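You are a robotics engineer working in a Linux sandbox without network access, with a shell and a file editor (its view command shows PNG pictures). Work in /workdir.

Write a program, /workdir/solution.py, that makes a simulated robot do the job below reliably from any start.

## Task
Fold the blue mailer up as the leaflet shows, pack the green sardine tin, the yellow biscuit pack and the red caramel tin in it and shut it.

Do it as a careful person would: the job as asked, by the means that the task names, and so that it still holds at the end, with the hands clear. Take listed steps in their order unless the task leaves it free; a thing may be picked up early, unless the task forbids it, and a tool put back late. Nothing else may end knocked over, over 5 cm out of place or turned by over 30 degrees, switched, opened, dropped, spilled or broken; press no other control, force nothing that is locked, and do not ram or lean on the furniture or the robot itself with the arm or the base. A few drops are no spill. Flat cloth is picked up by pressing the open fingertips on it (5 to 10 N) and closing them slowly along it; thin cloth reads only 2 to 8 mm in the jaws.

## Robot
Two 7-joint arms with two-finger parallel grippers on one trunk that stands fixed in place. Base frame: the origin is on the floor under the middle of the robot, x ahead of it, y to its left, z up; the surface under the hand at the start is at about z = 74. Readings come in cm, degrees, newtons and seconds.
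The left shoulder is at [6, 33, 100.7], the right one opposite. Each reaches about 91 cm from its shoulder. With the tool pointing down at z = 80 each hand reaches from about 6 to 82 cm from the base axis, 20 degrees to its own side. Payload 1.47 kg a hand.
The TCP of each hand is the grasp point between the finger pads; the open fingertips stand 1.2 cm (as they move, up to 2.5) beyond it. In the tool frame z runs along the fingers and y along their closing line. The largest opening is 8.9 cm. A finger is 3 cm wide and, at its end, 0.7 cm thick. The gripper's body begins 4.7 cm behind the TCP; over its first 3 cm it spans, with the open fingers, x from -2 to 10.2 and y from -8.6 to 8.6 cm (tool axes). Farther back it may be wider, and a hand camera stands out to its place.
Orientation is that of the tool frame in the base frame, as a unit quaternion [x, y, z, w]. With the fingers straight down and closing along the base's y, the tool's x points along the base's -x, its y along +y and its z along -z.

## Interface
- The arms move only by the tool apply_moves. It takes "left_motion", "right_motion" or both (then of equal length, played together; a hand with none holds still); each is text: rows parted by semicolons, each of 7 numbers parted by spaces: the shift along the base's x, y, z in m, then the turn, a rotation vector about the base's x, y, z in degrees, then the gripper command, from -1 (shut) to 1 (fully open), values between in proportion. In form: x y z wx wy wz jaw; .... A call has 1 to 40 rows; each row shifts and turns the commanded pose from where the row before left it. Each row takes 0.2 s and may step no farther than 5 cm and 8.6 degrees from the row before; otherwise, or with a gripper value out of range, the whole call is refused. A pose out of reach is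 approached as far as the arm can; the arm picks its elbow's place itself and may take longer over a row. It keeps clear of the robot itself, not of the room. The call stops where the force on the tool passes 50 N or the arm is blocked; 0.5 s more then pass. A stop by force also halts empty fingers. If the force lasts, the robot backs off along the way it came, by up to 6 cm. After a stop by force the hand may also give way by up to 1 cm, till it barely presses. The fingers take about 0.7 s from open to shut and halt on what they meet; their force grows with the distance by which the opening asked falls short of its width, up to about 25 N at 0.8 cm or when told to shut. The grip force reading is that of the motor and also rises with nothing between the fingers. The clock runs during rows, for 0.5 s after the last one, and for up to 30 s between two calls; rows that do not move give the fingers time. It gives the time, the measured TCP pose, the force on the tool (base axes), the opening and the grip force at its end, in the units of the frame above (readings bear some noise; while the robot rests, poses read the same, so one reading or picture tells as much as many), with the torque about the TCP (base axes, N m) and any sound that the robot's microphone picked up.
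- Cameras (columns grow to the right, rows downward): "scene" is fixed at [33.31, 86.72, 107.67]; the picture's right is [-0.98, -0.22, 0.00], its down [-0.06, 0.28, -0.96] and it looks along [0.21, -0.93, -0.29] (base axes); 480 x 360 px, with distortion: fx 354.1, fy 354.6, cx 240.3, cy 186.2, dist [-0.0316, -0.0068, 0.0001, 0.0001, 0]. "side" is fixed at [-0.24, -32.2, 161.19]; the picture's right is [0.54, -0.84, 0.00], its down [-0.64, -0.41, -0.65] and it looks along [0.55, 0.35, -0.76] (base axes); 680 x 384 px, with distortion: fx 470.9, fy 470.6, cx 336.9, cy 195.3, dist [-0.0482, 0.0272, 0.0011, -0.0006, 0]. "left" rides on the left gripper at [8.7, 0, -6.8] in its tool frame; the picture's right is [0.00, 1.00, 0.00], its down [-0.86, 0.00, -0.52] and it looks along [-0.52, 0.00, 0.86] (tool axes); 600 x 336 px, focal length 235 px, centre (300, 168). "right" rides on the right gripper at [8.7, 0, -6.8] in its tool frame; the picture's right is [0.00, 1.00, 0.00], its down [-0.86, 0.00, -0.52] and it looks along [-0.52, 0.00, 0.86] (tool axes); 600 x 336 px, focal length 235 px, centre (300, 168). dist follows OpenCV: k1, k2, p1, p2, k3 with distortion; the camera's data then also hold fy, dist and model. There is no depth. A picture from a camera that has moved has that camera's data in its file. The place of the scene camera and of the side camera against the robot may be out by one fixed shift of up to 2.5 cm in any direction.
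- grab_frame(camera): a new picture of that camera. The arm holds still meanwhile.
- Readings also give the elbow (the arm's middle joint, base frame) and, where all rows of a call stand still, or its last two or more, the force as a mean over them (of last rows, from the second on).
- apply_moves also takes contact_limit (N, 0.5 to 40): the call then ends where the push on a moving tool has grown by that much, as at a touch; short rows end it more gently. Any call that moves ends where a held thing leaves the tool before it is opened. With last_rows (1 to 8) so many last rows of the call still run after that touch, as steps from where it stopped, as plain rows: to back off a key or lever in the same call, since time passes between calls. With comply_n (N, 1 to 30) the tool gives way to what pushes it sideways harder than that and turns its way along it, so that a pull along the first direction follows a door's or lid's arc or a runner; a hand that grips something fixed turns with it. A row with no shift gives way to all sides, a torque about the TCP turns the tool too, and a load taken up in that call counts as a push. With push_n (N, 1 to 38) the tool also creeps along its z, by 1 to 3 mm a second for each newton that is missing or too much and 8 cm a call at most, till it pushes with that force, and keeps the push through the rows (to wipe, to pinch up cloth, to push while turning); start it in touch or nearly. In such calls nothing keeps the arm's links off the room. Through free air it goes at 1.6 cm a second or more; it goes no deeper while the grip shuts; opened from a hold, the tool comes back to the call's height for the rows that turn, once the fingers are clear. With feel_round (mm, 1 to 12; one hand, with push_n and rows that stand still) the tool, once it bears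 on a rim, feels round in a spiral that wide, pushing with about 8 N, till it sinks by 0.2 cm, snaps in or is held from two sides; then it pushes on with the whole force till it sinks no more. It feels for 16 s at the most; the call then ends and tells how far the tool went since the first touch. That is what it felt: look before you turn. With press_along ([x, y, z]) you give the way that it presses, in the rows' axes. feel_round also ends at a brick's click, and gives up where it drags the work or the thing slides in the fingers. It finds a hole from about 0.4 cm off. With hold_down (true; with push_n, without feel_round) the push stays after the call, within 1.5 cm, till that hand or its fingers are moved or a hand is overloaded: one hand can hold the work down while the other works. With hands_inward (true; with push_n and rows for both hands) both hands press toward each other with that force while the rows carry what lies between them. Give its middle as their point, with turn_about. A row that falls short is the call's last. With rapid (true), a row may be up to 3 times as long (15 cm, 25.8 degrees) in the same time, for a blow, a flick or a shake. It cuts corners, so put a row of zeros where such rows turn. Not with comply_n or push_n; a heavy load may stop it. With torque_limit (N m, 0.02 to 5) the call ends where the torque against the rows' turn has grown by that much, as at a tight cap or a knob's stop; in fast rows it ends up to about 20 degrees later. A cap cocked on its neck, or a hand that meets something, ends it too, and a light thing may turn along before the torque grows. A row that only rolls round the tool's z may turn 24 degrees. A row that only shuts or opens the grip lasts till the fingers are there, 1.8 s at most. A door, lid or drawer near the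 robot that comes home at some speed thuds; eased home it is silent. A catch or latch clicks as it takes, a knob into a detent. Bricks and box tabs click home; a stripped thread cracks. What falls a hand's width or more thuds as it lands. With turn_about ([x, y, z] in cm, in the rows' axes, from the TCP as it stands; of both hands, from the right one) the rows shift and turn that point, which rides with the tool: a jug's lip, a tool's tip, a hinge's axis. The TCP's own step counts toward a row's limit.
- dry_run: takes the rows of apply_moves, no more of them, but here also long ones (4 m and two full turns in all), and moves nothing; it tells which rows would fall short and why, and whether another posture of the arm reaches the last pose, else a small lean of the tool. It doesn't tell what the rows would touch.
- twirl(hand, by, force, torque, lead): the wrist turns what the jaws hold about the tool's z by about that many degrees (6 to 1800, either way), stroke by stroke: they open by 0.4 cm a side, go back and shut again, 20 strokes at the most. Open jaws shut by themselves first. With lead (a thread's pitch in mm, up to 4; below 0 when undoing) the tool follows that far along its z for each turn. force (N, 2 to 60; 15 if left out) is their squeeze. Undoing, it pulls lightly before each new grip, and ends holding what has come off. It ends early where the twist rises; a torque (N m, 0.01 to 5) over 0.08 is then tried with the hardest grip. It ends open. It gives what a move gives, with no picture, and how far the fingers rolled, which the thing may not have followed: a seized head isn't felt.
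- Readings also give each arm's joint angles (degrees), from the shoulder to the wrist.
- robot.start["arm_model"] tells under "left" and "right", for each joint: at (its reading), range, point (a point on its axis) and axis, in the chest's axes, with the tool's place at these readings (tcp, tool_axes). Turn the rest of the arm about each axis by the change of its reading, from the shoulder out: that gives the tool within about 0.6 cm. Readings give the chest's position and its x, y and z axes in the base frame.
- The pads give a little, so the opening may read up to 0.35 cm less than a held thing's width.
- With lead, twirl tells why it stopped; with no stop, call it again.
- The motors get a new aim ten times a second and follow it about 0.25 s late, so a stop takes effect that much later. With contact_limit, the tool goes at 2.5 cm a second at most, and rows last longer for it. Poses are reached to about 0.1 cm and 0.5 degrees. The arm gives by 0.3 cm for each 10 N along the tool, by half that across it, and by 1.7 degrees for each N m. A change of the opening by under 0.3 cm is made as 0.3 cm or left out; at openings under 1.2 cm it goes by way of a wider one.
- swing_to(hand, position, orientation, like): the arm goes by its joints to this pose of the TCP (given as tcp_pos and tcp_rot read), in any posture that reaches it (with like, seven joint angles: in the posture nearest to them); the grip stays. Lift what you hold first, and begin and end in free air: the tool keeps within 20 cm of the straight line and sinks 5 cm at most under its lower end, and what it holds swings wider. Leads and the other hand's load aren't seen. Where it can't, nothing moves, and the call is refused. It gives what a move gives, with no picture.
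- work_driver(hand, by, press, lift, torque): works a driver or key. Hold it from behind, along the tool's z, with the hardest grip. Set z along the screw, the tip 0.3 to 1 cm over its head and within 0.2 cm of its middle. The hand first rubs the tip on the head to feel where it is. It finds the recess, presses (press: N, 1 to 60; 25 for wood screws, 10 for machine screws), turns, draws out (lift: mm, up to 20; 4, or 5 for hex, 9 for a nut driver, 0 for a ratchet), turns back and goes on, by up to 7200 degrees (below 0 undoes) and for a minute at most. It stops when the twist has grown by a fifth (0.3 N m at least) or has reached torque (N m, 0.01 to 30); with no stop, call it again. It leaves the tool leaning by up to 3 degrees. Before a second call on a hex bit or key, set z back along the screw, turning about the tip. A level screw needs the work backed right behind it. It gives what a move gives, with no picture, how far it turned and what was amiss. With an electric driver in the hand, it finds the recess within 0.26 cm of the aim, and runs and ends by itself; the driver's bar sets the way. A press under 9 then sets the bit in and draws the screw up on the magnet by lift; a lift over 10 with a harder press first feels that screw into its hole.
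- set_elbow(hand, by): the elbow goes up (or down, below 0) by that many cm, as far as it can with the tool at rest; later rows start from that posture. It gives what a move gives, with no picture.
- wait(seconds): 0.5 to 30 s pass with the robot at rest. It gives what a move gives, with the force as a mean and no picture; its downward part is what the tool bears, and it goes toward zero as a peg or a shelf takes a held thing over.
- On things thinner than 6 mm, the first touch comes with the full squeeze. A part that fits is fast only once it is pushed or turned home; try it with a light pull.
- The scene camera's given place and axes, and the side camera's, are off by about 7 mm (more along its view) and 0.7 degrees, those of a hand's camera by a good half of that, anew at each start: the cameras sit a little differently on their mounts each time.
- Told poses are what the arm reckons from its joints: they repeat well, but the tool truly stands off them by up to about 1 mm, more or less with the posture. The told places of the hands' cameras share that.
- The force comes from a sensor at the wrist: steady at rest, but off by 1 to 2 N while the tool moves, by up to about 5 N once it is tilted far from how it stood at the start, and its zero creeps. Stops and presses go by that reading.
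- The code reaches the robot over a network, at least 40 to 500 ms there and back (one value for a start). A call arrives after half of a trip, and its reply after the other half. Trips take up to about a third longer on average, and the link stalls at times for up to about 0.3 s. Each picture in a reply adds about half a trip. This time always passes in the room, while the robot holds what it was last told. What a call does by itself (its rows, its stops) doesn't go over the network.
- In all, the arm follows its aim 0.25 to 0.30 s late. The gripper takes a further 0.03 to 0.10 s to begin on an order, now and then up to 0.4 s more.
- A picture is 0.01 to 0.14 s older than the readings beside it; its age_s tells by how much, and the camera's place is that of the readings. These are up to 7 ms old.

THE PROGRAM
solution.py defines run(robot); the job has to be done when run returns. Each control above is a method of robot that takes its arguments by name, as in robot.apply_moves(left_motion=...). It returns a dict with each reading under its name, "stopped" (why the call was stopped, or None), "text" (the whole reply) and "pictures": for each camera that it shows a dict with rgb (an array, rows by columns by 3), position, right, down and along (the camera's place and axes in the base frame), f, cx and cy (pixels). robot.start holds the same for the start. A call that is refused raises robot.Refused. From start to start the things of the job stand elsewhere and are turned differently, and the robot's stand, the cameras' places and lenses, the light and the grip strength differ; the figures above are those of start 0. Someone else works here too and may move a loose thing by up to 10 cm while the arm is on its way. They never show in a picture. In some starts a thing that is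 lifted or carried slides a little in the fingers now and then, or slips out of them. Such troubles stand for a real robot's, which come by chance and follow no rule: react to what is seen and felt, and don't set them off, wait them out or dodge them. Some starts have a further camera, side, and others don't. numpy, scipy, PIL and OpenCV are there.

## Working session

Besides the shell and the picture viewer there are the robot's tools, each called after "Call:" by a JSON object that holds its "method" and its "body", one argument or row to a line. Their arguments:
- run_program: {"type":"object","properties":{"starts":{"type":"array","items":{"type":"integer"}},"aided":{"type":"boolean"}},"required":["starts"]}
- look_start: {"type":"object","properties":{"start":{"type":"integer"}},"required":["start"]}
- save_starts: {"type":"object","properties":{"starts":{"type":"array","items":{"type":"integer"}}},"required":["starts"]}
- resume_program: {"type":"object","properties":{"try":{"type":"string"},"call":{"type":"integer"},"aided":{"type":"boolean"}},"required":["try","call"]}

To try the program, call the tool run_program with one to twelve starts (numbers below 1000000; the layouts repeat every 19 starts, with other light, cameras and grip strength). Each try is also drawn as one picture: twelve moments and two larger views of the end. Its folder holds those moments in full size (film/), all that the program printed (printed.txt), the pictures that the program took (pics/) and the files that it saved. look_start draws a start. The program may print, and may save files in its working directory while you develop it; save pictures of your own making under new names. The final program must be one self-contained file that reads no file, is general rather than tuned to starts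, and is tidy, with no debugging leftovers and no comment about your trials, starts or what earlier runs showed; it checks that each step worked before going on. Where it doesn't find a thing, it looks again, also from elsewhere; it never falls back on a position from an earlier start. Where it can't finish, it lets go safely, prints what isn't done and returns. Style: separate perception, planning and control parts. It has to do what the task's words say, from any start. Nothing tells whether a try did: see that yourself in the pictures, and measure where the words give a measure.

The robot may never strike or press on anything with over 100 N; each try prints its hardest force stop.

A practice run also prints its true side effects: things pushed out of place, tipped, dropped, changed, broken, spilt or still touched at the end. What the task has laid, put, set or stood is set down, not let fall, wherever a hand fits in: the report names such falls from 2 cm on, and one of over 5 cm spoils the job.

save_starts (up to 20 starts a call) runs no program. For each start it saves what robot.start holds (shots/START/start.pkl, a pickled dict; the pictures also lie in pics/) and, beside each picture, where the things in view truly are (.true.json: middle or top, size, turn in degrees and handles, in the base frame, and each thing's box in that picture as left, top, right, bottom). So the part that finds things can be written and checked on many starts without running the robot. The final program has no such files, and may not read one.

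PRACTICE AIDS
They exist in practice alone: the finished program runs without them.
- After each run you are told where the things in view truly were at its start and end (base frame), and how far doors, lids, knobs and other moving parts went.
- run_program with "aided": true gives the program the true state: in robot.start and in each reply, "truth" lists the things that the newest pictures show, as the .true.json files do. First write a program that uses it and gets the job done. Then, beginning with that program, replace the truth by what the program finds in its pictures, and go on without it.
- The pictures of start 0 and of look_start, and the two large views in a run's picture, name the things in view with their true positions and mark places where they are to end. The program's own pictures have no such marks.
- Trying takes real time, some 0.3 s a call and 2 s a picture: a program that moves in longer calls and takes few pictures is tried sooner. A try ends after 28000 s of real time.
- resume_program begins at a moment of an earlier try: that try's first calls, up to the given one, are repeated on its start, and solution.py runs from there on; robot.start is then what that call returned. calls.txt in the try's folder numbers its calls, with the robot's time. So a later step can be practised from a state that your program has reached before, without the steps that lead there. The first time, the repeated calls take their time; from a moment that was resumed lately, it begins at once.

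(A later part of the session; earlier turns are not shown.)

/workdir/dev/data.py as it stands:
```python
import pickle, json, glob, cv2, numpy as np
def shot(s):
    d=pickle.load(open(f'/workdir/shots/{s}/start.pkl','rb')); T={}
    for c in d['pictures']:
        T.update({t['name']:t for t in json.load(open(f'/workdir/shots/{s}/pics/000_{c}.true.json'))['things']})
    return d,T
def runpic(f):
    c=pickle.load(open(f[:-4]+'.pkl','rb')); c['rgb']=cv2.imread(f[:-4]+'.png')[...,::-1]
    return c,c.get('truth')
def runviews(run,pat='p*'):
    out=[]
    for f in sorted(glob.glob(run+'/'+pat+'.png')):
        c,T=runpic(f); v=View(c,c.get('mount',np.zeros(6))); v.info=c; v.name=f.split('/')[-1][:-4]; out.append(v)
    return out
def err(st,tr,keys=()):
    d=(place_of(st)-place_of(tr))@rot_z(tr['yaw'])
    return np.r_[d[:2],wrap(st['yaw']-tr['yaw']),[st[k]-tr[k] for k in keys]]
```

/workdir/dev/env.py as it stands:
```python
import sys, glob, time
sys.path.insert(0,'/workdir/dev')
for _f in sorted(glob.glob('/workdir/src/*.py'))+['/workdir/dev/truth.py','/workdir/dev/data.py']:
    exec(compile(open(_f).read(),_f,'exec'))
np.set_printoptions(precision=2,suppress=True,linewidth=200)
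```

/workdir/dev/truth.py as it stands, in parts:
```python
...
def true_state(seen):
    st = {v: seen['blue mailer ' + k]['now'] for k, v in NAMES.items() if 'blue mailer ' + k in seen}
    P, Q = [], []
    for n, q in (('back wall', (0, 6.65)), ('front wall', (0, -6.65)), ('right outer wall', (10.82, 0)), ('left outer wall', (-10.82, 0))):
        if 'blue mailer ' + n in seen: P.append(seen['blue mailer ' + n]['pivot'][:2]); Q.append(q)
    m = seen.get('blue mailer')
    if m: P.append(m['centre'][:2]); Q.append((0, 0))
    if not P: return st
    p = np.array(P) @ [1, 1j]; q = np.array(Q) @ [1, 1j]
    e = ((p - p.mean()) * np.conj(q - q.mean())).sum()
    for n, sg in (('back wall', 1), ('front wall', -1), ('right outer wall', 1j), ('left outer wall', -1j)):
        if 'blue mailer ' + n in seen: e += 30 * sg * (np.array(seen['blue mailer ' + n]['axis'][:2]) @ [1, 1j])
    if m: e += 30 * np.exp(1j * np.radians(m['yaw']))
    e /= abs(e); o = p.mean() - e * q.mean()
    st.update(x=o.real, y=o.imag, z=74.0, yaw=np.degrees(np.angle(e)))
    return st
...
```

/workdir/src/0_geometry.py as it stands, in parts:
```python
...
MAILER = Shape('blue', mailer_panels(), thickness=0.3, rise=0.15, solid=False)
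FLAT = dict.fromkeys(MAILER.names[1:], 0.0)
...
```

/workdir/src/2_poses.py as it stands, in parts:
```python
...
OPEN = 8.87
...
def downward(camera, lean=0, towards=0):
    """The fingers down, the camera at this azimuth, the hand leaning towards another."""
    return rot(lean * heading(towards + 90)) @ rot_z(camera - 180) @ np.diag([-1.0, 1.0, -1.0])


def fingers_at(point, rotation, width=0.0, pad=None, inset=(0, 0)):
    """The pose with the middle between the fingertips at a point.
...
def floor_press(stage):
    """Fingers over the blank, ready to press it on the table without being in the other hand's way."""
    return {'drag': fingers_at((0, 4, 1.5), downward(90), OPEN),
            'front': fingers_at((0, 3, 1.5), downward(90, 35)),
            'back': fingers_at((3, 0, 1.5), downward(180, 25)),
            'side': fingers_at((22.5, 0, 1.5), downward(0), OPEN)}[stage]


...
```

```bash
cd /workdir; ./L 059 "" 220 | head -70; ls runs | tail -5; ls runs/059*; cat dev/extra.py 2>/dev/null
```

```text
==== survey at #0 t=0 real=0
#1 survey:1208 r:(38.6,16.5,26.0) f(0,-0,0) q[14,-30,-1,137,-1,73,103] | box(38.5,15.3,74.1) y-113 t0 
#2 survey:1212 l:(-11.7,4.2,25.0) f(-0,-0,0) q[33,-8,10,120,1,68,-75] | 
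#4 survey:1212 l:(-2.2,.4,14.0) f(-0,-0,0) q[29,-13,2,143,0,49,-146] | 
#6 survey:1212 l:(9.2,5.6,21.0) f(-0,-0,-0) q[6,-8,8,126,1,62,77] | 
#8 survey:1212 l:(38.3,-17.5,26.1) f(-1,-0,0) q[-33,-14,-5,124,-1,70,53] | 
#10 survey:1212 r:(5.5,15.7,25.0) f(0,0,0) q[39,21,1,84,0,75,79] | 
#12 survey:1212 r:(7.2,5.7,14.0) f(0,-0,0) q[51,15,-3,110,1,55,146] | 
#14 survey:1212 r:(-.2,-4.6,20.9) f(0,-1,-0) q[58,21,3,90,-1,69,-80] | 
#16 survey:1212 r:(38.7,16.3,26.0) f(0,-0,0) q[9,-30,2,137,1,73,101] | 
==== fold_front_wall at #17 t=36 real=45
#18 look:1186 l:(21.9,-8.0,25.9) f(0,0,0) q[-9,-26,0,135,0,71,132] | 
 fit#19 accept:1175 share 0.88 n246 err(-.02,.05) -0.1 (0.0s)
#20 bring_blank:1242 r:(38.7,16.3,26.0) f(0,-0,0) q[9,-30,2,137,1,73,101] | 
#21 bring_blank:1244 l:(-.0,4.0,13.5) f(0,0,0) q[24,-5,4,137,1,48,4] | 
#22 bring_blank:1244 l:(.0,4.0,1.6) f(-0,0,0) | 
#23 bring_blank:1245 l:(.0,4.0,.3) f(0,0,1) | !! stopped in row 6 (left hand): TOUCH
#24 bring_blank:1246 l:(17.0,-2.4,.2) f(-5,1,13) | box(41.0,27.9,74.1) y-105 t0 
#25 bring_blank:1247 l:(.0,4.0,12.7) f(-0,0,-0) | 
#26 look:1186 l:(22.0,-8.0,26.0) f(-0,0,0) q[-34,-46,-5,147,-4,79,145] | 
 fit#27 accept:1175 share 0.87 n231 err(-.08,.03) -0.2 (0.1s)
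#28 bring_blank:1242 r:(41.4,8.0,26.0) f(0,0,-0) q[33,-20,-2,130,-1,71,121] | 
#29 bring_blank:1244 l:(-.0,4.0,13.5) f(-0,0,0) q[8,-8,0,140,0,48,-6] | 
#30 bring_blank:1244 l:(-.0,4.0,1.5) f(-0,0,0) | 
#31 bring_blank:1245 l:(-.0,4.0,.3) f(0,1,0) | !! stopped in row 6 (left hand): TOUCH
#32 bring_blank:1246 l:(6.3,-1.6,.2) f(-5,-1,12) | box(38.6,33.1,74.1) y-105 t0 
#33 bring_blank:1247 l:(-.0,4.0,12.8) f(-0,-0,-0) | 
#34 look:1186 l:(22.0,-8.0,26.0) f(-0,0,-0) q[-40,-39,-6,143,-4,76,132] | 
 fit#35 accept:1175 share 0.89 n244 err(-.07,.07) -0.1 (0.1s)
#36 bring_blank:1242 r:(43.0,10.6,26.0) f(-0,0,0) q[34,-17,1,127,0,70,124] | 
#37 bring_blank:1244 l:(-.0,4.0,13.5) f(0,0,0) q[3,-13,-2,145,-1,48,-13] | 
#38 bring_blank:1244 l:(-.0,4.0,1.5) f(0,0,0) | 
#39 bring_blank:1245 l:(.0,4.0,.3) f(-0,-0,1) | !! stopped in row 7 (left hand): TOUCH
#40 bring_blank:1246 l:(.2,4.7,.1) f(2,0,12) | box(38.3,32.9,74.1) y-104 t0 
#41 bring_blank:1247 l:(.1,4.0,4.8) f(0,0,-0) | !! stopped in row 3 (left hand): the held thing left the tool
#42 bring_blank:1247 l:(-.2,4.3,13.1) f(0,0,0) | 
#43 look:1186 l:(22.0,-8.0,26.0) f(-0,0,0) q[-34,-46,-5,147,-4,79,145] | 
 fit#44 accept:1175 share 0.90 n250 err(-.11,.03) -0.2 (0.2s)
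#45 bring_blank:1242 r:(42.8,10.5,26.0) f(-0,-0,0) q[34,-17,1,127,0,70,124] | 
#46 bring_blank:1244 l:(.0,4.0,13.5) f(0,-0,0) q[3,-14,-2,146,-1,49,-12] | 
#47 bring_blank:1244 l:(.0,3.9,1.5) f(-0,-0,0) | 
#48 bring_blank:1245 l:(.0,4.0,.3) f(-0,0,1) | !! stopped in row 6 (left hand): TOUCH
#49 bring_blank:1246 l:(.4,4.9,.1) f(1,-1,13) | 
#50 bring_blank:1247 l:(-.0,4.0,4.8) f(-0,-0,-0) | !! stopped in row 3 (left hand): the held thing left the tool
#51 bring_blank:1247 l:(-.1,4.3,13.0) f(0,0,-0) | 
TROUBLE could not slide the blank into place
057_start3
057_start4
057_start6
058_start4
059_start0
calls.txt
ck_fold_front_wall.pkl
ck_survey.pkl
film
film.png
log.txt
p003_left.pkl
p003_left.png
p005_left.pkl
p005_left.png
p007_left.pkl
p007_left.png
p009_left.pkl
p009_left.png
p011_right.pkl
p011_right.png
p013_right.pkl
p013_right.png
p015_right.pkl
p015_right.png
p017_right.pkl
p017_right.png
p019_left.pkl
p019_left.png
p027_left.pkl
p027_left.png
p035_left.pkl
p035_left.png
p044_left.pkl
p044_left.png
p052_scene.pkl
p052_scene.png
p053_left.pkl
p053_left.png
p054_right.pkl
p054_right.png
pics
printed.txt
solution.py
t019.pkl
t027.pkl
t035.pkl
t044.pkl
```

View /workdir/start0/pics/000_side.png

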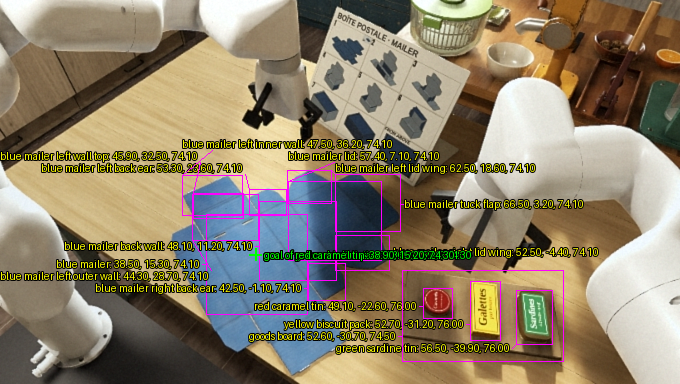

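```bash
cd /workdir; python3 - <<'E'
import re
p='src/2_poses.py'; s=open(p).read()
s=s.replace("'drag': fingers_at((0, 4, 1.5), downward(90), OPEN),","'drag': fingers_at((14.6, 0, 1.5), downward(180), OPEN),")
open(p,'w').write(s)
exec(open('/workdir/dev/env.py').read())
import pickle
E=pickle.load(open('dev/edges.pkl','rb')); print(type(E), str(E)[:300])
for s in range(19):
    d,T=shot(s); st={**FLAT,**true_state(T)}
    rim=MAILER.rim(st); i=MAILER.names.index('left outer wall')
    print(s, '%.0f %.0f %.0f'%(st['x'],st['y'],st['yaw']), 'lo minx %.1f'%rim[MAILER.owners==i,0].min(), 'all %.1f'%rim[:,0].min())
E
./B fold_back_wall 059 fold_front_wall
```

```text
<class 'dict'> {0: 22, 1: 22, 2: 22, 3: 27, 4: 22, 5: 25, 6: 22, 7: 35, 8: 31.5, 9: 25.5, 10: 22, 11: 28.5, 12: 27, 13: 26.5, 14: 27.5, 15: 23, 16: 22, 17: 27, 18: 22}
0 39 15 -113 lo minx 36.6 all 20.3
1 34 29 -95 lo minx 28.3 all 19.1
2 37 22 -106 lo minx 33.7 all 20.1
3 46 15 -42 lo minx 27.6 all 22.2
4 45 2 -125 lo minx 46.0 all 25.2
5 39 23 -72 lo minx 26.6 all 21.3
6 45 34 -109 lo minx 42.6 all 27.7
7 54 21 -96 lo minx 48.3 all 38.7
8 49 23 -125 lo minx 49.5 all 28.9
9 44 11 -110 lo minx 41.5 all 26.4
10 42 24 -114 lo minx 40.5 all 23.8
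11 44 18 -114 lo minx 42.0 all 25.3
12 50 25 -59 lo minx 34.8 all 30.7
13 40 16 -86 lo minx 31.9 all 25.1
14 42 27 -110 lo minx 39.4 all 24.2
15 42 25 -64 lo minx 28.5 all 24.0
16 40 12 -122 lo minx 40.2 all 20.9
17 52 27 -112 lo minx 49.8 all 34.0
18 43 20 -117 lo minx 41.5 all 23.9
runs/059_start0
==== fold_front_wall at #17 t=36 real=45
```

Call:
{"method": "resume_program", "body": {
  "try": "059_start0",
  "call": 17,
  "aided": true
}}

```text
start 0: the program ran to its end; ended at 172 s after 51 calls; force stops 0; side effects: none; picture: runs/060_start0/film.png
truly, at the start (base frame, cm): blue mailer middle [38.5, 15.3, 74.1], turned -113.0 degrees; green sardine tin middle [56.5, -39.9, 76.0], turned 23.0 degrees; blue mailer inside top [38.9, 15.2, 74.3], turned -113.0 degrees; yellow biscuit pack middle [52.7, -31.2, 76.0], turned 23.0 degrees; red caramel tin middle [49.1, -22.6, 76.0], turned 23.0 degrees; blue mailer left lid wing middle [62.5, 18.6, 74.1], turned to 0.0 degrees (shut 90.0, open 0.0); blue mailer left back ear middle [53.3, 23.6, 74.1], turned to 0.0 degrees (shut 90.0, open 0.0); blue mailer lid middle [57.4, 7.1, 74.1], turned to 0.0 degrees (shut 90.0, open 0.0); blue mailer back wall middle [48.1, 11.2, 74.1], turned to -0.0 degrees (shut 90.0, open 0.0); blue mailer left outer wall middle [44.3, 28.7, 74.1], turned to 0.0 degrees (shut 90.0, open 0.0); goods board middle [52.6, -30.7, 74.5], turned 23.0 degrees; blue mailer tuck flap middle [66.5, 3.2, 74.1], turned to -0.0 degrees (shut 90.0, open 0.0); blue mailer left wall top middle [45.9, 32.5, 74.1], turned to 0.0 degrees (shut 90.0, open 0.0); blue mailer left inner wall middle [47.5, 36.2, 74.1], turned to 0.0 degrees (shut 90.0, open 0.0); blue mailer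 right lid wing middle [52.5, -4.4, 74.1], turned to 0.0 degrees (shut 90.0, open 0.0); blue mailer right back ear middle [42.5, -1.1, 74.1], turned to 0.0 degrees (shut 90.0, open 0.0)
truly, at the end (base frame, cm): blue mailer middle [38.8, 30.7, 74.1], turned -77.0 degrees; green sardine tin middle [56.5, -39.9, 76.0], turned 23.0 degrees; blue mailer inside top [39.2, 30.8, 74.3], turned -77.0 degrees; yellow biscuit pack middle [52.7, -31.2, 76.0], turned 23.0 degrees; red caramel tin middle [49.1, -22.6, 76.0], turned 23.0 degrees; blue mailer left front ear middle [28.7, 42.2, 77.7], turned to -1.0 degrees (shut 90.0, open 0.0); blue mailer right front ear middle [34.9, 15.9, 77.7], turned to -1.0 degrees (shut 90.0, open 0.0); blue mailer left inner wall middle [33.6, 52.8, 74.2], turned to 0.0 degrees (shut 90.0, open 0.0); blue mailer left wall top middle [34.6, 48.9, 74.2], turned to 0.2 degrees (shut 90.0, open 0.0); blue mailer right inner wall middle [44.0, 8.6, 74.2], turned to -0.0 degrees (shut 90.0, open 0.0); blue mailer right wall top middle [43.1, 12.5, 74.2], turned to -0.0 degrees (shut 90.0, open 0.0); blue mailer left outer wall middle [35.5, 44.9, 74.1], turned to -0.0 degrees (shut 90.0, open 0.0); blue mailer right outer wall middle [42.2, 16.4, 74.2], turned to 0.0 degrees (shut 90.0, open 0.0); blue mailer front wall middle [31.8, 29.0, 77.8], turned to 81.2 degrees (shut 90.0, open 0.0); blue mailer right back ear middle [51.9, 19.9, 74.2], turned to 0.0 degrees (shut 90.0, open 0.0); blue mailer left back ear middle [45.7, 46.2, 74.2], turned to 0.0 degrees (shut 90.0, open 0.0)
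truly, parts that move: blue mailer left lid wing turns from 90 (shut) to 0 (open) degrees: 0 at the start, 0 to 0 on the way, 0 at the end; blue mailer left back ear turns from 90 (shut) to 0 (open) degrees: 0 at the start, 0 to 0 on the way, 0 at the end; blue mailer lid turns from 90 (shut) to 0 (open) degrees: 0 at the start, 0 to 0 on the way, 0 at the end; blue mailer back wall turns from 90 (shut) to 0 (open) degrees: -0 at the start, -0 to -0 on the way, -0 at the end; blue mailer left outer wall turns from 90 (shut) to 0 (open) degrees: 0 at the start, 0 to 0 on the way, -0 at the end; blue mailer tuck flap turns from 90 (shut) to 0 (open) degrees: -0 at the start, -0 to -0 on the way, -0 at the end; blue mailer left wall top turns from 90 (shut) to 0 (open) degrees: 0 at the start, 0 to 0.2 on the way, 0.2 at the end; blue mailer left inner wall turns from 90 (shut) to 0 (open) degrees: 0 at the start, 0 to 0 on the way, 0 at the end
```

```bash
cd /workdir; ./L 060 "" 220 | head -70
```

```text
==== fold_front_wall at #17 t=36 real=32
#18 look:1186 l:(22.0,-8.0,26.0) f(0,0,0) q[-9,-26,0,135,0,72,132] | box(38.5,15.3,74.1) y-113 t0 
 fit#19 accept:1175 share 0.87 n248 err(-.02,.05) -0.1 (0.0s)
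#20 bring_blank:1242 r:(38.7,16.2,26.0) f(0,-0,0) q[9,-30,2,137,1,73,101] | 
#21 bring_blank:1244 l:(14.6,.0,13.5) f(-0,0,0) q[8,-9,-2,141,-1,48,-107] | 
#22 bring_blank:1244 l:(14.6,-.0,1.5) f(-0,0,0) | 
#23 bring_blank:1245 l:(14.6,.0,.3) f(-0,0,1) | !! stopped in row 6 (left hand): TOUCH
#24 bring_blank:1246 l:(25.8,-14.9,.0) f(-2,4,12) | box(39.4,29.6,74.2) y-82 t0 
#25 bring_blank:1247 l:(14.6,-.1,4.8) f(-0,0,0) | !! stopped in row 3 (left hand): the held thing left the tool
#26 bring_blank:1247 l:(14.7,.2,13.1) f(-0,0,0) | 
#27 look:1186 l:(22.0,-8.0,26.0) f(0,0,0) q[-34,-46,-5,147,-4,79,145] | 
 fit#28 accept:1175 share 0.90 n249 err(-.02,.09) 0.2 (0.1s)
#29 bring_blank:1242 r:(41.4,-7.5,26.0) f(0,0,0) q[31,-18,2,128,0,71,122] | 
#30 bring_blank:1244 l:(14.7,-.0,13.5) f(-0,0,0) q[-15,-20,-4,151,-2,49,-100] | 
#31 bring_blank:1244 l:(14.6,-.0,1.5) f(-0,-0,0) | 
#32 bring_blank:1245 l:(14.6,.1,.3) f(-0,0,0) | !! stopped in row 6 (left hand): TOUCH
#33 bring_blank:1246 l:(15.8,-1.9,.2) f(-3,4,12) | box(39.1,30.6,74.1) y-77 t0 
#34 bring_blank:1247 l:(14.6,-.0,12.7) f(-0,0,-0) | 
#35 look:1186 l:(22.0,-8.0,26.0) f(-0,0,0) q[-34,-46,-5,147,-4,79,145] | 
 fit#36 accept:1175 share 0.90 n250 err(-.03,.12) -0.0 (0.1s)
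#37 fold_front_wall:1295 l:(.7,3.0,14.5) f(0,0,0) q[-13,-13,-5,148,42,57,-32] | 
#38 fold_front_wall:1295 l:(-.0,3.0,1.5) f(-0,1,-0) w0.00 | 
#39 fold_front_wall:1296 l:(-.0,3.0,.6) f(0,0,2) w0.00 | !! stopped in row 6 (left hand): TOUCH
#40 fold_front_wall:1296 l:(.0,3.0,.4) f(-3,-1,27) w0.00 | 
#41 fold_front_wall:1296 l:(.0,3.0,.4) f(-1,4,29) w0.00 | 
#42 look:1186 r:(22.0,-8.0,26.0) f(-0,0,0) q[49,6,5,103,-1,72,-155] l:f(-1,4,29) | 
 fit#43 accept:1175 share 0.78 n219 err(-.01,-.11) -0.2 (0.0s)
#44 pry_up:1286 r:(26.0,-10.0,22.0) f(0,-0,0) q[67,-3,-14,120,-4,61,131] l:f(-1,4,29) | 
#45 pry_up:1286 r:(6.5,-10.5,12.2) f(0,-0,0) l:f(-1,4,29) | 
#46 pry_up:1287 r:(6.5,-10.4,1.0) f(-0,0,0) l:f(-1,4,30) | 
#47 pry_up:1287 r:(6.5,-10.5,.3) f(-0,0,0) l:f(-1,4,29) | !! stopped in row 5 (right hand): TOUCH
#48 pry_up:1287 r:(6.4,-9.6,.2) f(5,-13,5) l:f(-1,4,28) | 
#49 pry_up:1287 r:(6.4,-9.6,.5) f(2,-11,-0) l:f(-1,4,29) | F=2 
#50 pry_up:1287 r:(6.4,-9.5,1.1) f(2,-11,-1) l:f(-1,5,28) | F=7 
#51 pry_up:1287 r:(6.4,-9.4,1.6) f(3,-12,-0) l:f(-1,4,28) | F=10 
#52 pry_up:1287 r:(6.4,-9.3,1.9) f(3,-12,-0) l:f(-1,4,29) | F=13 
#53 pry_up:1287 r:(6.4,-9.2,2.4) f(3,-11,-0) l:f(-1,5,28) | F=17 
#54 pry_up:1287 r:(6.4,-9.0,3.0) f(4,-13,1) l:f(-1,5,28) | F=21 
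#55 pry_up:1287 r:(6.4,-8.7,3.6) f(3,-11,1) l:f(-1,5,29) | F=26 
#56 pry_up:1287 r:(6.4,-8.4,4.2) f(3,-12,4) l:f(-1,5,28) | F=32 
#57 pry_up:1287 r:(6.5,-9.7,5.4) f(-0,0,1) l:f(-1,4,29) | F=10 
 fit#58 accept:1175 share 0.69 n58 err(-.10,-.10) -0.3 F 10/10 (0.1s)
#59 fold_front_wall:1307 r:(6.5,-12.9,1.3) f(0,-0,1) w5.00 l:f(-1,4,29) | 
#60 fold_front_wall:1308 r:(6.3,-.6,3.5) f(1,-4,6) w5.13 l:f(-1,4,29) | F=136 lfe=-2 rfe=-2 
#61 fold_front_wall:1309 l:f(-1,4,29) r:f(1,-3,6) | lfe=-4 rfe=-4 
#62 fold_front_wall:1310 r:(6.6,-6.0,14.0) f(1,-1,-0) w5.00 l:f(-1,4,29) | F=81 lfe=-1 rfe=-1 
#63 fold_front_wall:1311 r:(6.5,-6.0,14.1) f(0,-0,0) w5.00 l:f(-1,4,29) | 
#64 fold_front_wall:1311 r:(26.0,-9.9,22.0) f(0,-0,0) w5.00 l:f(-1,4,29) | 
#65 look:1186 r:(22.0,-8.0,24.9) f(-0,-0,0) q[53,5,1,103,0,72,-154] l:f(-2,4,29) | 
 fit#66 accept:1175 share 0.61 n139 err(-.04,-.09) -0.2 F 79/81 (0.1s)
#67 fold_front_wall:1316 l:(-.1,2.2,12.6) f(-0,0,-0) w0.00 | box(38.8,30.7,74.1) y-77 t0 
#68 fold_front_wall:1316 l:(25.8,-10.6,21.5) f(0,0,-0) w0.00 | 
==== fold_back_wall at #68 t=172 real=245
```

```bash
cd /workdir; ./B "" 060 fold_back_wall
```

```text
runs/060_start0
==== fold_back_wall at #68 t=172 real=245
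```

Call:
{"method": "resume_program", "body": {
  "try": "060_start0",
  "call": 68,
  "aided": true
}}

```text
start 0: the program ran to its end; ended at 559 s after 171 calls; force stops 0; side effects: gift mailer right side is still touched; gift mailer right inner is still touched; gift mailer left side is still touched; gift mailer left inner is still touched; picture: runs/061_start0/film.png
truly, at the start (base frame, cm): blue mailer middle [38.5, 15.3, 74.1], turned -113.0 degrees; green sardine tin middle [56.5, -39.9, 76.0], turned 23.0 degrees; blue mailer inside top [38.9, 15.2, 74.3], turned -113.0 degrees; yellow biscuit pack middle [52.7, -31.2, 76.0], turned 23.0 degrees; red caramel tin middle [49.1, -22.6, 76.0], turned 23.0 degrees; blue mailer left lid wing middle [62.5, 18.6, 74.1], turned to 0.0 degrees (shut 90.0, open 0.0); blue mailer left back ear middle [53.3, 23.6, 74.1], turned to 0.0 degrees (shut 90.0, open 0.0); blue mailer lid middle [57.4, 7.1, 74.1], turned to 0.0 degrees (shut 90.0, open 0.0); blue mailer back wall middle [48.1, 11.2, 74.1], turned to -0.0 degrees (shut 90.0, open 0.0); blue mailer left outer wall middle [44.3, 28.7, 74.1], turned to 0.0 degrees (shut 90.0, open 0.0); goods board middle [52.6, -30.7, 74.5], turned 23.0 degrees; blue mailer tuck flap middle [66.5, 3.2, 74.1], turned to -0.0 degrees (shut 90.0, open 0.0); blue mailer left wall top middle [45.9, 32.5, 74.1], turned to 0.0 degrees (shut 90.0, open 0.0); blue mailer left inner wall middle [47.5, 36.2, 74.1], turned to 0.0 degrees (shut 90.0, open 0.0); blue mailer right lid wing middle [52.5, -4.4, 74.1], turned to 0.0 degrees (shut 90.0, open 0.0); blue mailer right back ear middle [42.5, -1.1, 74.1], turned to 0.0 degrees (shut 90.0, open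 0.0)
truly, at the end (base frame, cm): blue mailer middle [44.4, 30.5, 74.1], turned -99.0 degrees; blue mailer inside top [44.8, 30.5, 74.3], turned -99.0 degrees; yellow biscuit pack middle [52.7, -31.2, 76.0], turned 23.0 degrees; red caramel tin middle [49.1, -22.6, 76.0], turned 23.0 degrees; blue mailer left inner wall middle [45.9, 39.7, 78.1], turned to 78.2 degrees (shut 90.0, open 0.0); blue mailer left outer wall middle [46.1, 41.3, 77.9], turned to 89.2 degrees (shut 90.0, open 0.0); blue mailer right wall top middle [42.8, 20.1, 81.7], turned to 89.7 degrees (shut 90.0, open 0.0); blue mailer right front ear middle [39.2, 20.7, 77.8], turned to 89.6 degrees (shut 90.0, open 0.0); blue mailer left back ear middle [49.8, 40.3, 77.9], turned to 89.5 degrees (shut 90.0, open 0.0); blue mailer left wall top middle [46.1, 41.0, 81.7], turned to 88.0 degrees (shut 90.0, open 0.0); blue mailer right inner wall middle [42.8, 20.5, 78.0], turned to 90.7 degrees (shut 90.0, open 0.0); blue mailer right outer wall middle [42.7, 19.8, 77.9], turned to 89.7 degrees (shut 90.0, open 0.0); blue mailer left front ear middle [42.5, 41.5, 77.8], turned to 89.6 degrees (shut 90.0, open 0.0); blue mailer right back ear middle [46.5, 19.5, 77.9], turned to 89.6 degrees (shut 90.0, open 0.0); blue mailer front wall middle [37.8, 31.6, 77.9], turned to 89.9 degrees (shut 90.0, open 0.0); blue mailer back wall middle [51.1, 29.4, 77.9], turned to 87.5 degrees (shut 90.0, open 0.0)
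truly, parts that move: blue mailer left lid wing turns from 90 (shut) to 0 (open) degrees: 0 at the start, -0.7 to 8.4 on the way, -0.7 at the end; blue mailer left back ear turns from 90 (shut) to 0 (open) degrees: 0 at the start, -5 to 142.2 on the way, 89.5 at the end; blue mailer lid turns from 90 (shut) to 0 (open) degrees: 0 at the start, -7.6 to 13.6 on the way, -1.5 at the end; blue mailer back wall turns from 90 (shut) to 0 (open) degrees: -0 at the start, -0 to 87.9 on the way, 87.5 at the end; blue mailer left outer wall turns from 90 (shut) to 0 (open) degrees: 0 at the start, 0 to 90.3 on the way, 89.2 at the end; blue mailer tuck flap turns from 90 (shut) to 0 (open) degrees: -0 at the start, -0.1 to -0 on the way, -0.1 at the end; blue mailer left wall top turns from 90 (shut) to 0 (open) degrees: 0 at the start, 0 to 99.1 on the way, 88 at the end; blue mailer left inner wall turns from 90 (shut) to 0 (open) degrees: 0 at the start, 0 to 78.2 on the way, 78.2 at the end
TROUBLE could not lock the left wall
```

```bash
cd /workdir; ./L 061 "" 200 | head -220
```

```text
==== fold_back_wall at #68 t=172 real=220
#69 fold_back_wall:1321 r:(26.1,-10.0,22.2) f(-1,1,0) q[44,-11,-2,131,28,51,-78] | F=81 box(38.8,30.7,74.1) y-77 t0 
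#70 fold_back_wall:1321 r:(3.0,.0,1.5) f(-1,1,0) w0.00 | 
#71 fold_back_wall:1322 r:(3.0,.0,1.0) f(-1,1,1) w0.00 | !! stopped in row 5 (right hand): TOUCH
#72 fold_back_wall:1322 r:(3.0,.0,1.0) f(3,-4,21) w0.00 | 
#73 fold_back_wall:1322 r:(3.0,.0,1.0) f(-1,1,20) w0.00 | 
#74 look:1186 l:(22.0,-8.0,24.8) f(-0,-0,0) q[-33,-44,-6,146,-4,78,141] r:f(-1,0,20) | 
 fit#75 accept:1175 share 0.57 n133 err(.01,.08) 0.1 F 76/81 (0.2s)
#76 pry_up:1286 l:(25.9,-10.1,20.8) f(-0,-0,0) q[-41,-39,-7,149,-5,73,-103] r:f(-2,1,20) | 
#77 pry_up:1286 l:(10.9,22.2,12.2) f(-0,-0,0) r:f(-1,1,20) | 
#78 pry_up:1287 l:(10.9,22.2,1.1) f(-0,-0,0) r:f(-1,1,20) | 
#79 pry_up:1287 l:(10.9,22.3,.2) f(-0,-1,2) r:f(-1,0,20) | !! stopped in row 5 (left hand): TOUCH
#80 pry_up:1287 l:(10.5,21.3,.3) f(1,5,0) r:f(-0,-0,21) | 
#81 pry_up:1287 l:(10.5,21.3,1.3) f(2,5,-0) r:f(-1,-0,21) | B=2 
#82 pry_up:1287 l:(10.5,21.1,2.8) f(2,5,0) r:f(-0,-0,20) | B=5 L=4 
#83 pry_up:1287 l:(10.5,20.8,4.4) f(3,5,0) r:f(-1,0,20) | B=8 L=7 
#84 pry_up:1287 l:(10.5,20.3,6.2) f(3,5,0) r:f(-1,-0,20) | B=12 L=10 lw=2 
#85 pry_up:1287 l:(10.4,19.4,8.3) f(3,5,1) r:f(-1,-0,21) | B=16 L=13 
#86 pry_up:1287 l:(10.4,18.2,10.6) f(3,5,2) r:f(-0,-0,20) | B=24 
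#87 pry_up:1287 l:(10.4,16.4,13.0) f(4,4,2) r:f(-1,-1,21) | B=32 
#88 pry_up:1287 l:(10.9,18.0,13.7) f(0,-0,0) r:f(-1,-0,20) | B=7 L=-2 
 fit#89 accept:1175 share 0.87 n108 err(-.04,.02) -0.1 B 7/7 (0.1s)
#90 fold_back_wall:1326 l:(10.9,18.1,13.7) f(-0,-0,0) r:f(-1,-0,21) | 
#91 fold_back_wall:1326 l:(25.7,-10.0,21.9) f(0,-0,0) r:f(-0,-0,20) | 
#92 fold_back_wall:1327 l:(26.1,-9.9,22.1) f(0,-0,-0) q[-67,0,-7,125,24,104,114] r:f(-1,0,20) | 
#93 fold_back_wall:1327 l:(19.4,23.2,4.6) f(0,-0,0) r:f(-1,-0,20) | 
#94 fold_back_wall:1328 l:(9.9,23.2,4.5) f(0,-0,-0) r:f(0,-0,21) | B=11 lw=4 
#95 fold_back_wall:1329 l:(11.5,19.1,11.2) f(0,-0,-0) w7.45 r:f(0,0,20) | B=32 L=1 
#96 fold_back_wall:1330 r:(3.6,-.5,11.8) f(-1,1,0) w0.00 | 
#97 fold_back_wall:1331 r:(22.5,.0,12.3) f(-0,0,0) q[48,22,-1,101,1,56,124] | box(38.8,30.4,74.2) y-77 t0 
#98 fold_back_wall:1331 r:(22.5,.0,1.5) f(-0,1,1) | 
#99 fold_back_wall:1332 r:(22.5,.1,.4) f(-0,0,1) | !! stopped in row 7 (right hand): TOUCH
#100 fold_back_wall:1332 r:(22.5,.1,.3) f(3,-4,25) | 
#101 fold_back_wall:1332 r:(22.5,-.1,.3) f(-0,-1,24) | 
#102 fold_back_wall:1333 l:(12.6,-7.4,8.8) f(0,1,2) w1.63 r:f(1,-2,25) | lbe=-2 lw=8 rbe=-2 
#103 fold_back_wall:1334 r:f(0,-2,25) | lbe=-5 rbe=-5 
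#104 fold_back_wall:1335 l:(12.5,8.9,16.5) f(0,-0,-0) w1.60 r:f(1,-3,25) | lbe=-1 lw=2 rbe=-1 
#105 fold_back_wall:1336 l:(24.0,8.9,16.5) f(-0,-0,0) w1.60 r:f(0,-3,25) | 
#106 fold_back_wall:1337 l:(25.9,-10.0,22.0) f(-0,-0,0) w1.60 r:f(0,-2,24) | B=78 
#107 look:1186 l:(22.0,-8.0,24.7) f(-0,-0,0) q[-34,-43,-6,145,-4,78,141] r:f(0,-2,25) | 
 fit#108 accept:1175 share 0.66 n122 err(-.06,.08) 0.1 B 79/78 (0.2s)
#109 fold_back_wall:1339 r:(22.7,-.3,12.0) f(-0,0,0) | 
#110 fold_back_wall:1339 r:(26.5,-10.6,21.0) f(-0,1,0) | 
==== prepare_right_side at #110 t=288 real=444
#111 hold:1256 l:(26.0,-10.0,21.7) f(-0,-0,0) q[42,-92,-46,143,-53,116,115] | 
#112 hold:1256 l:(6.5,-7.4,5.0) f(-0,-1,0) w5.47 | 
#113 hold:1257 l:(6.5,-6.6,5.0) f(0,-1,0) w0.27 | F=90 B=76 
#114 carry:1270 r:(40.7,-10.1,26.0) f(-0,0,0) q[32,-18,2,127,1,70,124] | 
#115 carry:1271 l:(8.4,1.2,5.0) f(-0,-1,1) w0.27 | box(43.0,31.0,74.2) y-104 t0 
#116 hold:1259 l:(6.5,-6.6,4.9) f(-1,-3,10) w0.27 | 
#117 look:1186 r:(22.0,-8.0,26.0) f(-0,0,-0) q[60,6,2,103,0,72,-119] l:f(-1,-3,10) | 
 fit#118 accept:1175 share 0.72 n133 err(.08,-.04) -0.1 F 82/90 (0.1s)
#119 fold_ears:1350 r:(27.0,-10.0,22.7) f(-2,1,1) q[71,-23,-3,150,117,6,148] l:f(-1,-2,10) | 
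#120 fold_ears:1350 r:(14.8,-10.3,1.7) f(-2,1,1) w0.00 l:f(-1,-2,10) | 
#121 fold_ears:1353 r:(7.6,-2.3,1.7) f(-1,2,2) w0.00 l:f(-1,-1,9) | rfe=140 
#122 fold_ears:1354 l:f(-1,-2,10) | 
#123 fold_ears:1355 r:(15.0,-1.9,2.0) f(-1,1,1) w0.00 l:f(-0,-1,9) | rfe=79 
#124 fold_ears:1352 r:(14.8,10.9,1.7) f(-2,1,1) w0.00 l:f(-1,-1,9) | 
#125 fold_ears:1353 r:(7.7,2.8,1.7) f(-1,0,1) w0.00 l:f(-0,-1,10) | rbe=137 
#126 fold_ears:1354 l:f(-0,-1,9) | 
#127 fold_ears:1355 r:(15.0,2.1,2.0) f(-1,1,2) w0.00 l:f(0,-2,12) | rbe=78 
#128 fold_ears:1356 r:(26.0,-9.9,22.1) f(-1,0,1) w0.00 l:f(-0,-1,9) | 
#129 look:1186 r:(22.0,-7.9,24.8) f(-1,-0,0) q[57,6,5,103,0,72,-119] l:f(-0,-1,9) | 
 fit#130 accept:1175 share 0.60 n113 err(.08,-.08) -0.0 F 82/90 rfe 80/79 rbe 80/78 (0.4s)
#131 pry_up:1286 r:(25.9,-10.0,21.5) f(-1,0,0) q[38,-5,24,121,4,60,-106] l:f(-0,-2,12) | 
#132 pry_up:1286 r:(23.5,.0,12.2) f(-0,1,1) w7.00 l:f(-0,-1,9) | 
#133 pry_up:1287 r:(23.5,-.1,1.0) f(-0,0,0) w7.00 l:f(-0,-1,9) | 
#134 pry_up:1287 r:(23.5,-.0,.3) f(-0,0,1) w7.00 l:f(-0,-2,12) | !! stopped in row 5 (right hand): TOUCH
#135 pry_up:1287 r:(22.5,.1,.3) f(5,1,2) w7.11 l:f(2,-3,12) | 
#136 pry_up:1287 r:(22.4,.2,1.1) f(4,1,0) w7.11 l:f(2,-1,8) | rt=2 
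#137 pry_up:1287 r:(22.1,.2,1.9) f(7,2,1) w7.17 l:f(4,-2,11) | rt=6 ri=6 box(43.2,31.3,74.1) y-104 t0 
#138 pry_up:1287 r:(21.9,.2,2.7) f(7,2,2) w7.21 l:f(4,-3,11) | rt=9 ri=9 
#139 pry_up:1287 r:(21.5,.2,3.7) f(9,1,3) w7.24 l:f(4,-2,10) | rt=13 ri=13 
#140 pry_up:1287 r:(21.0,.2,4.6) f(6,2,3) w7.17 l:f(4,-2,9) | rt=15 ri=20 
#141 pry_up:1287 r:(20.1,.2,5.6) f(8,0,6) w7.24 l:f(4,-2,11) | ri=31 
#142 pry_up:1287 r:(19.0,.2,6.6) f(5,1,5) w7.17 l:f(4,-2,11) | rt=13 ri=44 
#143 pry_up:1287 r:(20.5,.0,7.8) f(-0,0,0) w7.00 l:f(4,-2,9) | rt=-1 ri=17 
 fit#144 accept:1175 share 0.62 n50 err(.17,.00) -0.1 F 82/90 ri 17/17 (0.2s)
#145 raise_side:1368 r:(25.4,.1,1.7) f(-0,1,0) w5.00 l:f(2,-0,8) | 
#146 raise_side:1369 r:(7.8,-.0,12.1) f(0,1,2) w5.03 l:f(1,-0,10) | B=73 rfe=88 rbe=84 ro=74 rt=11 ri=39 
#147 raise_side:1370 r:(18.1,.0,18.0) f(-0,0,0) w5.00 l:f(2,-0,11) | rfe=84 rbe=78 rt=1 ri=20 
#148 look:1186 r:(22.0,-8.0,25.0) f(-0,-0,0) q[62,6,0,103,0,71,-119] l:f(2,0,11) | 
 fit#149 accept:1175 share 0.66 n127 err(.07,-.05) 0.0 F 82/90 (0.4s)
#150 let_go:1275 l:(6.4,-6.9,4.4) f(-0,0,0) w4.01 | F=82 rfe=79 
#151 let_go:1276 l:(6.3,-7.0,12.8) f(-0,-0,0) w4.01 | 
#152 let_go:1276 l:(26.0,-10.3,21.8) f(-0,0,0) w4.01 | ro=31 
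==== prepare_left_side at #152 t=387 real=716
#153 hold:1256 r:(26.0,-10.0,21.9) f(-1,0,0) q[60,-1,2,116,0,65,166] | 
#154 hold:1256 r:(6.5,-7.5,4.9) f(-1,0,-0) w5.51 | 
#155 hold:1257 r:(6.5,-6.7,5.0) f(-1,1,1) w0.27 | F=89 rfe=82 ro=26 
#156 carry:1270 l:(28.7,-12.5,24.8) f(-0,-0,0) q[-38,-9,-4,119,-1,70,48] | 
#157 carry:1271 r:(7.9,-5.2,5.0) f(-1,-0,1) w0.27 | ro=24 box(44.0,30.0,74.2) y-99 t1 
#158 hold:1259 r:(6.4,-6.6,4.9) f(2,-1,10) w0.27 | ro=20 
#159 look:1186 l:(22.0,-8.0,24.8) f(-0,-0,0) q[-28,-17,-2,127,-1,70,126] r:f(2,-1,9) | 
 fit#160 accept:1175 share 0.68 n119 err(.01,-.05) -0.2 F 81/89 ro 26/20 (0.1s)
#161 fold_ears:1350 l:(26.0,-10.0,22.0) f(-0,-0,-0) q[-50,30,-5,84,26,117,116] r:f(3,-1,10) | 
#162 fold_ears:1350 l:(14.8,-10.4,1.7) f(-0,0,-0) w0.00 r:f(1,-1,9) | 
#163 fold_ears:1353 l:(7.6,-2.3,1.7) f(1,0,-0) w0.00 r:f(2,-0,10) | lfe=143 box(44.3,30.1,74.1) y-100 t0 
#164 fold_ears:1354 r:f(2,-0,11) | 
#165 fold_ears:1355 l:(15.0,-2.0,2.0) f(-0,0,-0) w0.00 r:f(-0,0,9) | lfe=81 
#166 fold_ears:1352 l:(14.9,10.8,1.7) f(-0,0,-0) w0.00 r:f(0,0,9) | 
#167 fold_ears:1353 l:(7.6,2.8,1.7) f(1,-1,0) w0.00 r:f(-0,0,10) | B=77 lbe=142 
#168 fold_ears:1354 r:f(-0,0,10) | 
#169 fold_ears:1355 l:(14.9,2.0,2.0) f(-0,0,-0) w0.00 r:f(0,0,9) | lbe=80 
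#170 fold_ears:1356 l:(26.0,-10.0,22.1) f(-0,-0,-0) w0.00 r:f(-1,0,10) | B=75 
#171 look:1186 l:(22.0,-8.0,24.8) f(-0,-0,0) q[-28,-16,-2,126,-1,70,126] r:f(-0,0,10) | ro=22 
 fit#172 accept:1175 share 0.61 n107 err(-.03,-.02) -0.2 F 80/89 lfe 79/81 lbe 81/80 (0.4s)
#173 pry_up:1286 l:(26.0,-10.0,21.4) f(-0,0,0) q[-60,-11,21,125,7,68,128] r:f(-1,0,9) | 
#174 pry_up:1286 l:(23.5,.0,12.2) f(-0,0,0) w7.00 r:f(0,-0,10) | 
#175 pry_up:1287 l:(23.5,-.0,1.0) f(-0,0,0) w7.00 r:f(1,-0,10) | 
#176 pry_up:1287 l:(23.6,.0,.3) f(-1,-0,1) w7.00 r:f(-1,0,10) | !! stopped in row 5 (left hand): TOUCH
#177 pry_up:1287 l:(22.6,-.0,.4) f(7,1,0) w7.11 r:f(2,-0,10) | 
#178 pry_up:1287 l:(22.5,.0,1.4) f(7,1,0) w7.11 r:f(3,-0,10) | lt=4 li=4 
#179 pry_up:1287 l:(22.3,.0,2.2) f(7,0,1) w7.17 r:f(3,-0,10) | lt=7 li=7 
#180 pry_up:1287 l:(22.0,.0,3.0) f(7,0,1) w7.17 r:f(3,-1,11) | lt=11 li=11 
#181 pry_up:1287 l:(21.5,.0,3.9) f(7,0,2) w7.17 r:f(3,-1,10) | lt=14 li=14 
#182 pry_up:1287 l:(20.9,.0,4.9) f(7,0,3) w7.17 r:f(3,-0,10) | li=23 
#183 pry_up:1287 l:(20.1,.0,5.8) f(7,-0,4) w7.17 r:f(3,-0,10) | li=32 
#184 pry_up:1287 l:(19.1,.0,6.5) f(6,-1,6) w7.17 r:f(2,-0,10) | li=43 
#185 pry_up:1287 l:(20.3,-.0,7.7) f(-0,-0,-0) w7.00 r:f(4,-0,10) | lt=1 li=16 
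 fit#186 accept:1175 share 0.82 n76 err(.00,.03) 0.1 F 83/90 li 18/16 (0.1s)
#187 raise_side:1368 l:(25.3,.0,1.8) f(-0,-0,0) w5.00 r:f(2,-0,10) | 
#188 raise_side:1369 l:(7.6,.0,12.1) f(1,0,1) w5.00 r:f(2,-1,10) | lfe=89 lbe=86 lo=78 lt=11 li=33 ro=20 
#189 raise_side:1370 l:(17.9,-.0,18.0) f(-0,-0,-0) w5.00 r:f(3,-1,11) | lfe=84 lt=3 li=18 
#190 look:1186 l:(22.0,-8.0,25.0) f(0,0,-0) q[-28,-16,-3,126,-1,70,126] r:f(3,-1,10) | lbe=80 
 fit#191 accept:1175 share 0.69 n135 err(.07,.12) -0.1 F 82/89 lfe 79/84 (0.4s)
==== lock_right_side at #191 t=469 real=954
#192 lock_right_side:1413 l:(26.0,-10.1,21.7) f(-0,-0,-0) q[-32,-12,-4,128,-1,65,45] r:f(2,-1,8) | 
#193 lock_right_side:1413 l:(10.8,2.0,9.0) f(-0,-0,-0) w6.49 r:f(1,-0,8) | lo=33 
#194 lock_right_side:1414 l:(10.9,2.0,7.8) f(0,-0,1) w6.53 r:f(0,0,9) | !! stopped in row 6 (left hand): TOUCH
#195 lock_right_side:1415 l:(10.9,.1,7.3) f(-0,1,6) w6.60 r:f(2,0,11) | B=87 lo=30 
#196 lock_right_side:1416 l:(11.0,.1,7.3) f(-3,-2,15) w6.73 r:f(0,0,10) | lo=28 lw=-0 
#197 let_go:1275 r:(6.5,-7.0,3.7) f(-0,0,0) w4.01 l:f(-1,-2,15) | 
#198 let_go:1276 r:(6.6,-7.0,12.1) f(-0,0,0) w4.01 l:f(-1,-2,15) | L=-7 
#199 let_go:1276 r:(26.2,-10.1,21.1) f(-0,0,0) w4.01 l:f(-1,-2,15) | lo=26 
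#200 look:1186 r:(22.0,-7.9,24.9) f(-0,0,0) q[48,5,10,104,-1,71,-128] l:f(-1,-1,14) | 
 fit#201 accept:1175 share 0.60 n108 err(-.09,-.12) -0.1 F 79/90 B 84/87 L -1/-7 (0.6s)
#202 lock_side:1393 r:(26.0,-10.0,22.1) f(-1,1,1) q[31,-17,23,136,23,44,-132] l:f(-1,-1,14) | 
#203 lock_side:1393 r:(27.0,-.1,5.0) f(-0,1,0) w0.00 l:f(-1,-1,15) | 
#204 lock_side:1394 r:(8.8,-.1,6.8) f(0,1,2) l:f(-1,-1,15) | rfe=90 rbe=90 ro=90 rt=19 ri=72 
#205 lock_side:1395 r:(9.9,-.0,3.9) f(-2,1,5) w2.24 l:f(-1,-2,15) | rt=23 ri=136 
#206 lock_side:1396 r:(10.2,.0,1.7) f(-2,1,6) w1.60 l:f(-1,-1,14) | lo=24 rt=47 ri=126 
#207 lock_side:1398 r:(10.6,.0,1.4) f(3,-1,6) w0.92 l:f(-1,-1,14) | rt=59 ri=121 
#208 lock_side:1399 r:(10.5,.0,1.3) f(10,-3,17) w0.92 l:f(-0,-2,16) | 
#209 lock_side:1399 r:(10.5,.1,1.0) f(11,-3,19) w0.92 l:f(-0,-2,16) | 
#210 lock_side:1399 r:(10.5,.1,1.0) f(14,-4,24) w0.92 l:f(0,-1,16) | rt=61 ri=119 
#211 lock_side:1399 r:(10.5,.1,.9) f(14,-4,26) w0.92 l:f(0,-1,16) | 
#212 lock_side:1399 r:(10.5,.1,.9) f(16,-6,30) w0.92 l:f(0,-1,15) | rt=67 ri=113 
#213 lock_side:1399 r:(10.5,.1,.7) f(17,-6,32) w0.92 l:f(0,-1,15) | rt=80 ri=100 !! heard: click, click
#214 lock_side:1404 r:(10.1,.2,.8) f(12,-4,28) w3.94 l:f(0,-2,16) | rt=90 ri=90 
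#215 lock_right_side:1420 r:(10.5,-.1,13.0) f(-0,1,-0) w3.94 l:f(-0,-2,15) | 
==== lock_left_side at #215 t=520 real=1068
#216 lock_left_side:1424 r:(10.5,-2.5,4.2) f(1,0,0) w0.95 l:f(-0,-2,15) | 
#217 lock_left_side:1425 r:(10.5,-2.5,4.2) f(5,-1,9) w0.95 l:f(-0,-1,15) | 
#218 lock_left_side:1426 l:(10.7,-.0,10.5) f(-0,-0,-0) w6.49 r:f(2,0,7) | F=90 !! stopped in row 3 (left hand): the held thing left the tool
#219 lock_left_side:1426 l:(11.0,.5,13.1) f(-0,-0,1) w6.49 r:f(2,-0,8) | L=-2 
#220 lock_left_side:1426 l:(25.9,-9.9,22.0) f(-0,0,0) w6.49 r:f(2,-0,8) | box(44.4,30.4,74.1) y-99 t0 
#221 look:1186 l:(22.0,-8.0,25.2) f(-0,-0,0) q[-29,-16,-2,126,-1,70,126] r:f(2,-0,8) | 
 fit#222 accept:1175 share 0.86 n189 err(.05,.15) 0.1 lfe 79/85 rt 80/90 ri 101/91 (0.1s)
#223 lock_side:1393 l:(26.1,-10.0,22.4) f(-0,0,-0) q[-8,2,-37,111,13,84,122] r:f(2,-0,8) | 
#224 lock_side:1393 l:(27.0,-.0,5.0) f(0,0,-0) w0.00 r:f(1,0,7) | 
#225 lock_side:1394 l:(8.8,-.0,6.7) f(1,0,2) r:f(2,-0,8) | lfe=90 lbe=90 lo=90 lt=41 li=48 
#226 lock_side:1395 l:(9.9,.1,4.0) f(-3,-4,13) w2.11 r:f(2,0,7) | lt=99 li=62 
#227 lock_side:1396 l:(10.0,.5,3.0) f(-13,-8,40) w2.35 r:f(-2,2,8) | li=65 
#228 lock_side:1398 l:(10.0,.5,3.0) f(-12,-8,40) w2.35 r:f(-2,2,8) | lt=97 
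#229 lock_side:1399 l:(9.9,.7,2.2) f(-13,-5,40) w2.55 r:f(-2,2,8) | li=66 
#230 lock_side:1401 l:(9.9,.7,2.2) f(-10,4,20) w2.55 r:f(-1,1,9) | 
#231 lock_side:1398 l:(9.9,.7,2.2) f(-10,4,20) w2.52 r:f(-1,1,8) | lt=95 li=68 
#232 lock_side:1399 l:(9.9,.7,2.1) f(-13,-5,40) w2.52 r:f(-2,2,8) | 
#233 lock_side:1401 l:(10.0,.7,2.1) f(-9,4,18) w2.45 r:f(-1,1,9) | lt=92 li=73 
#234 lock_side:1398 l:(10.0,.7,2.1) f(-8,4,18) w2.41 r:f(-2,1,8) | li=74 
#235 lock_side:1399 l:(10.0,.7,2.1) f(-11,-5,38) w2.41 r:f(-3,2,8) | lt=90 
#236 lock_side:1401 l:(10.0,.7,2.1) f(-8,5,17) w2.31 r:f(-1,1,9) | lt=88 li=78 
TROUBLE could not lock the left wall
```

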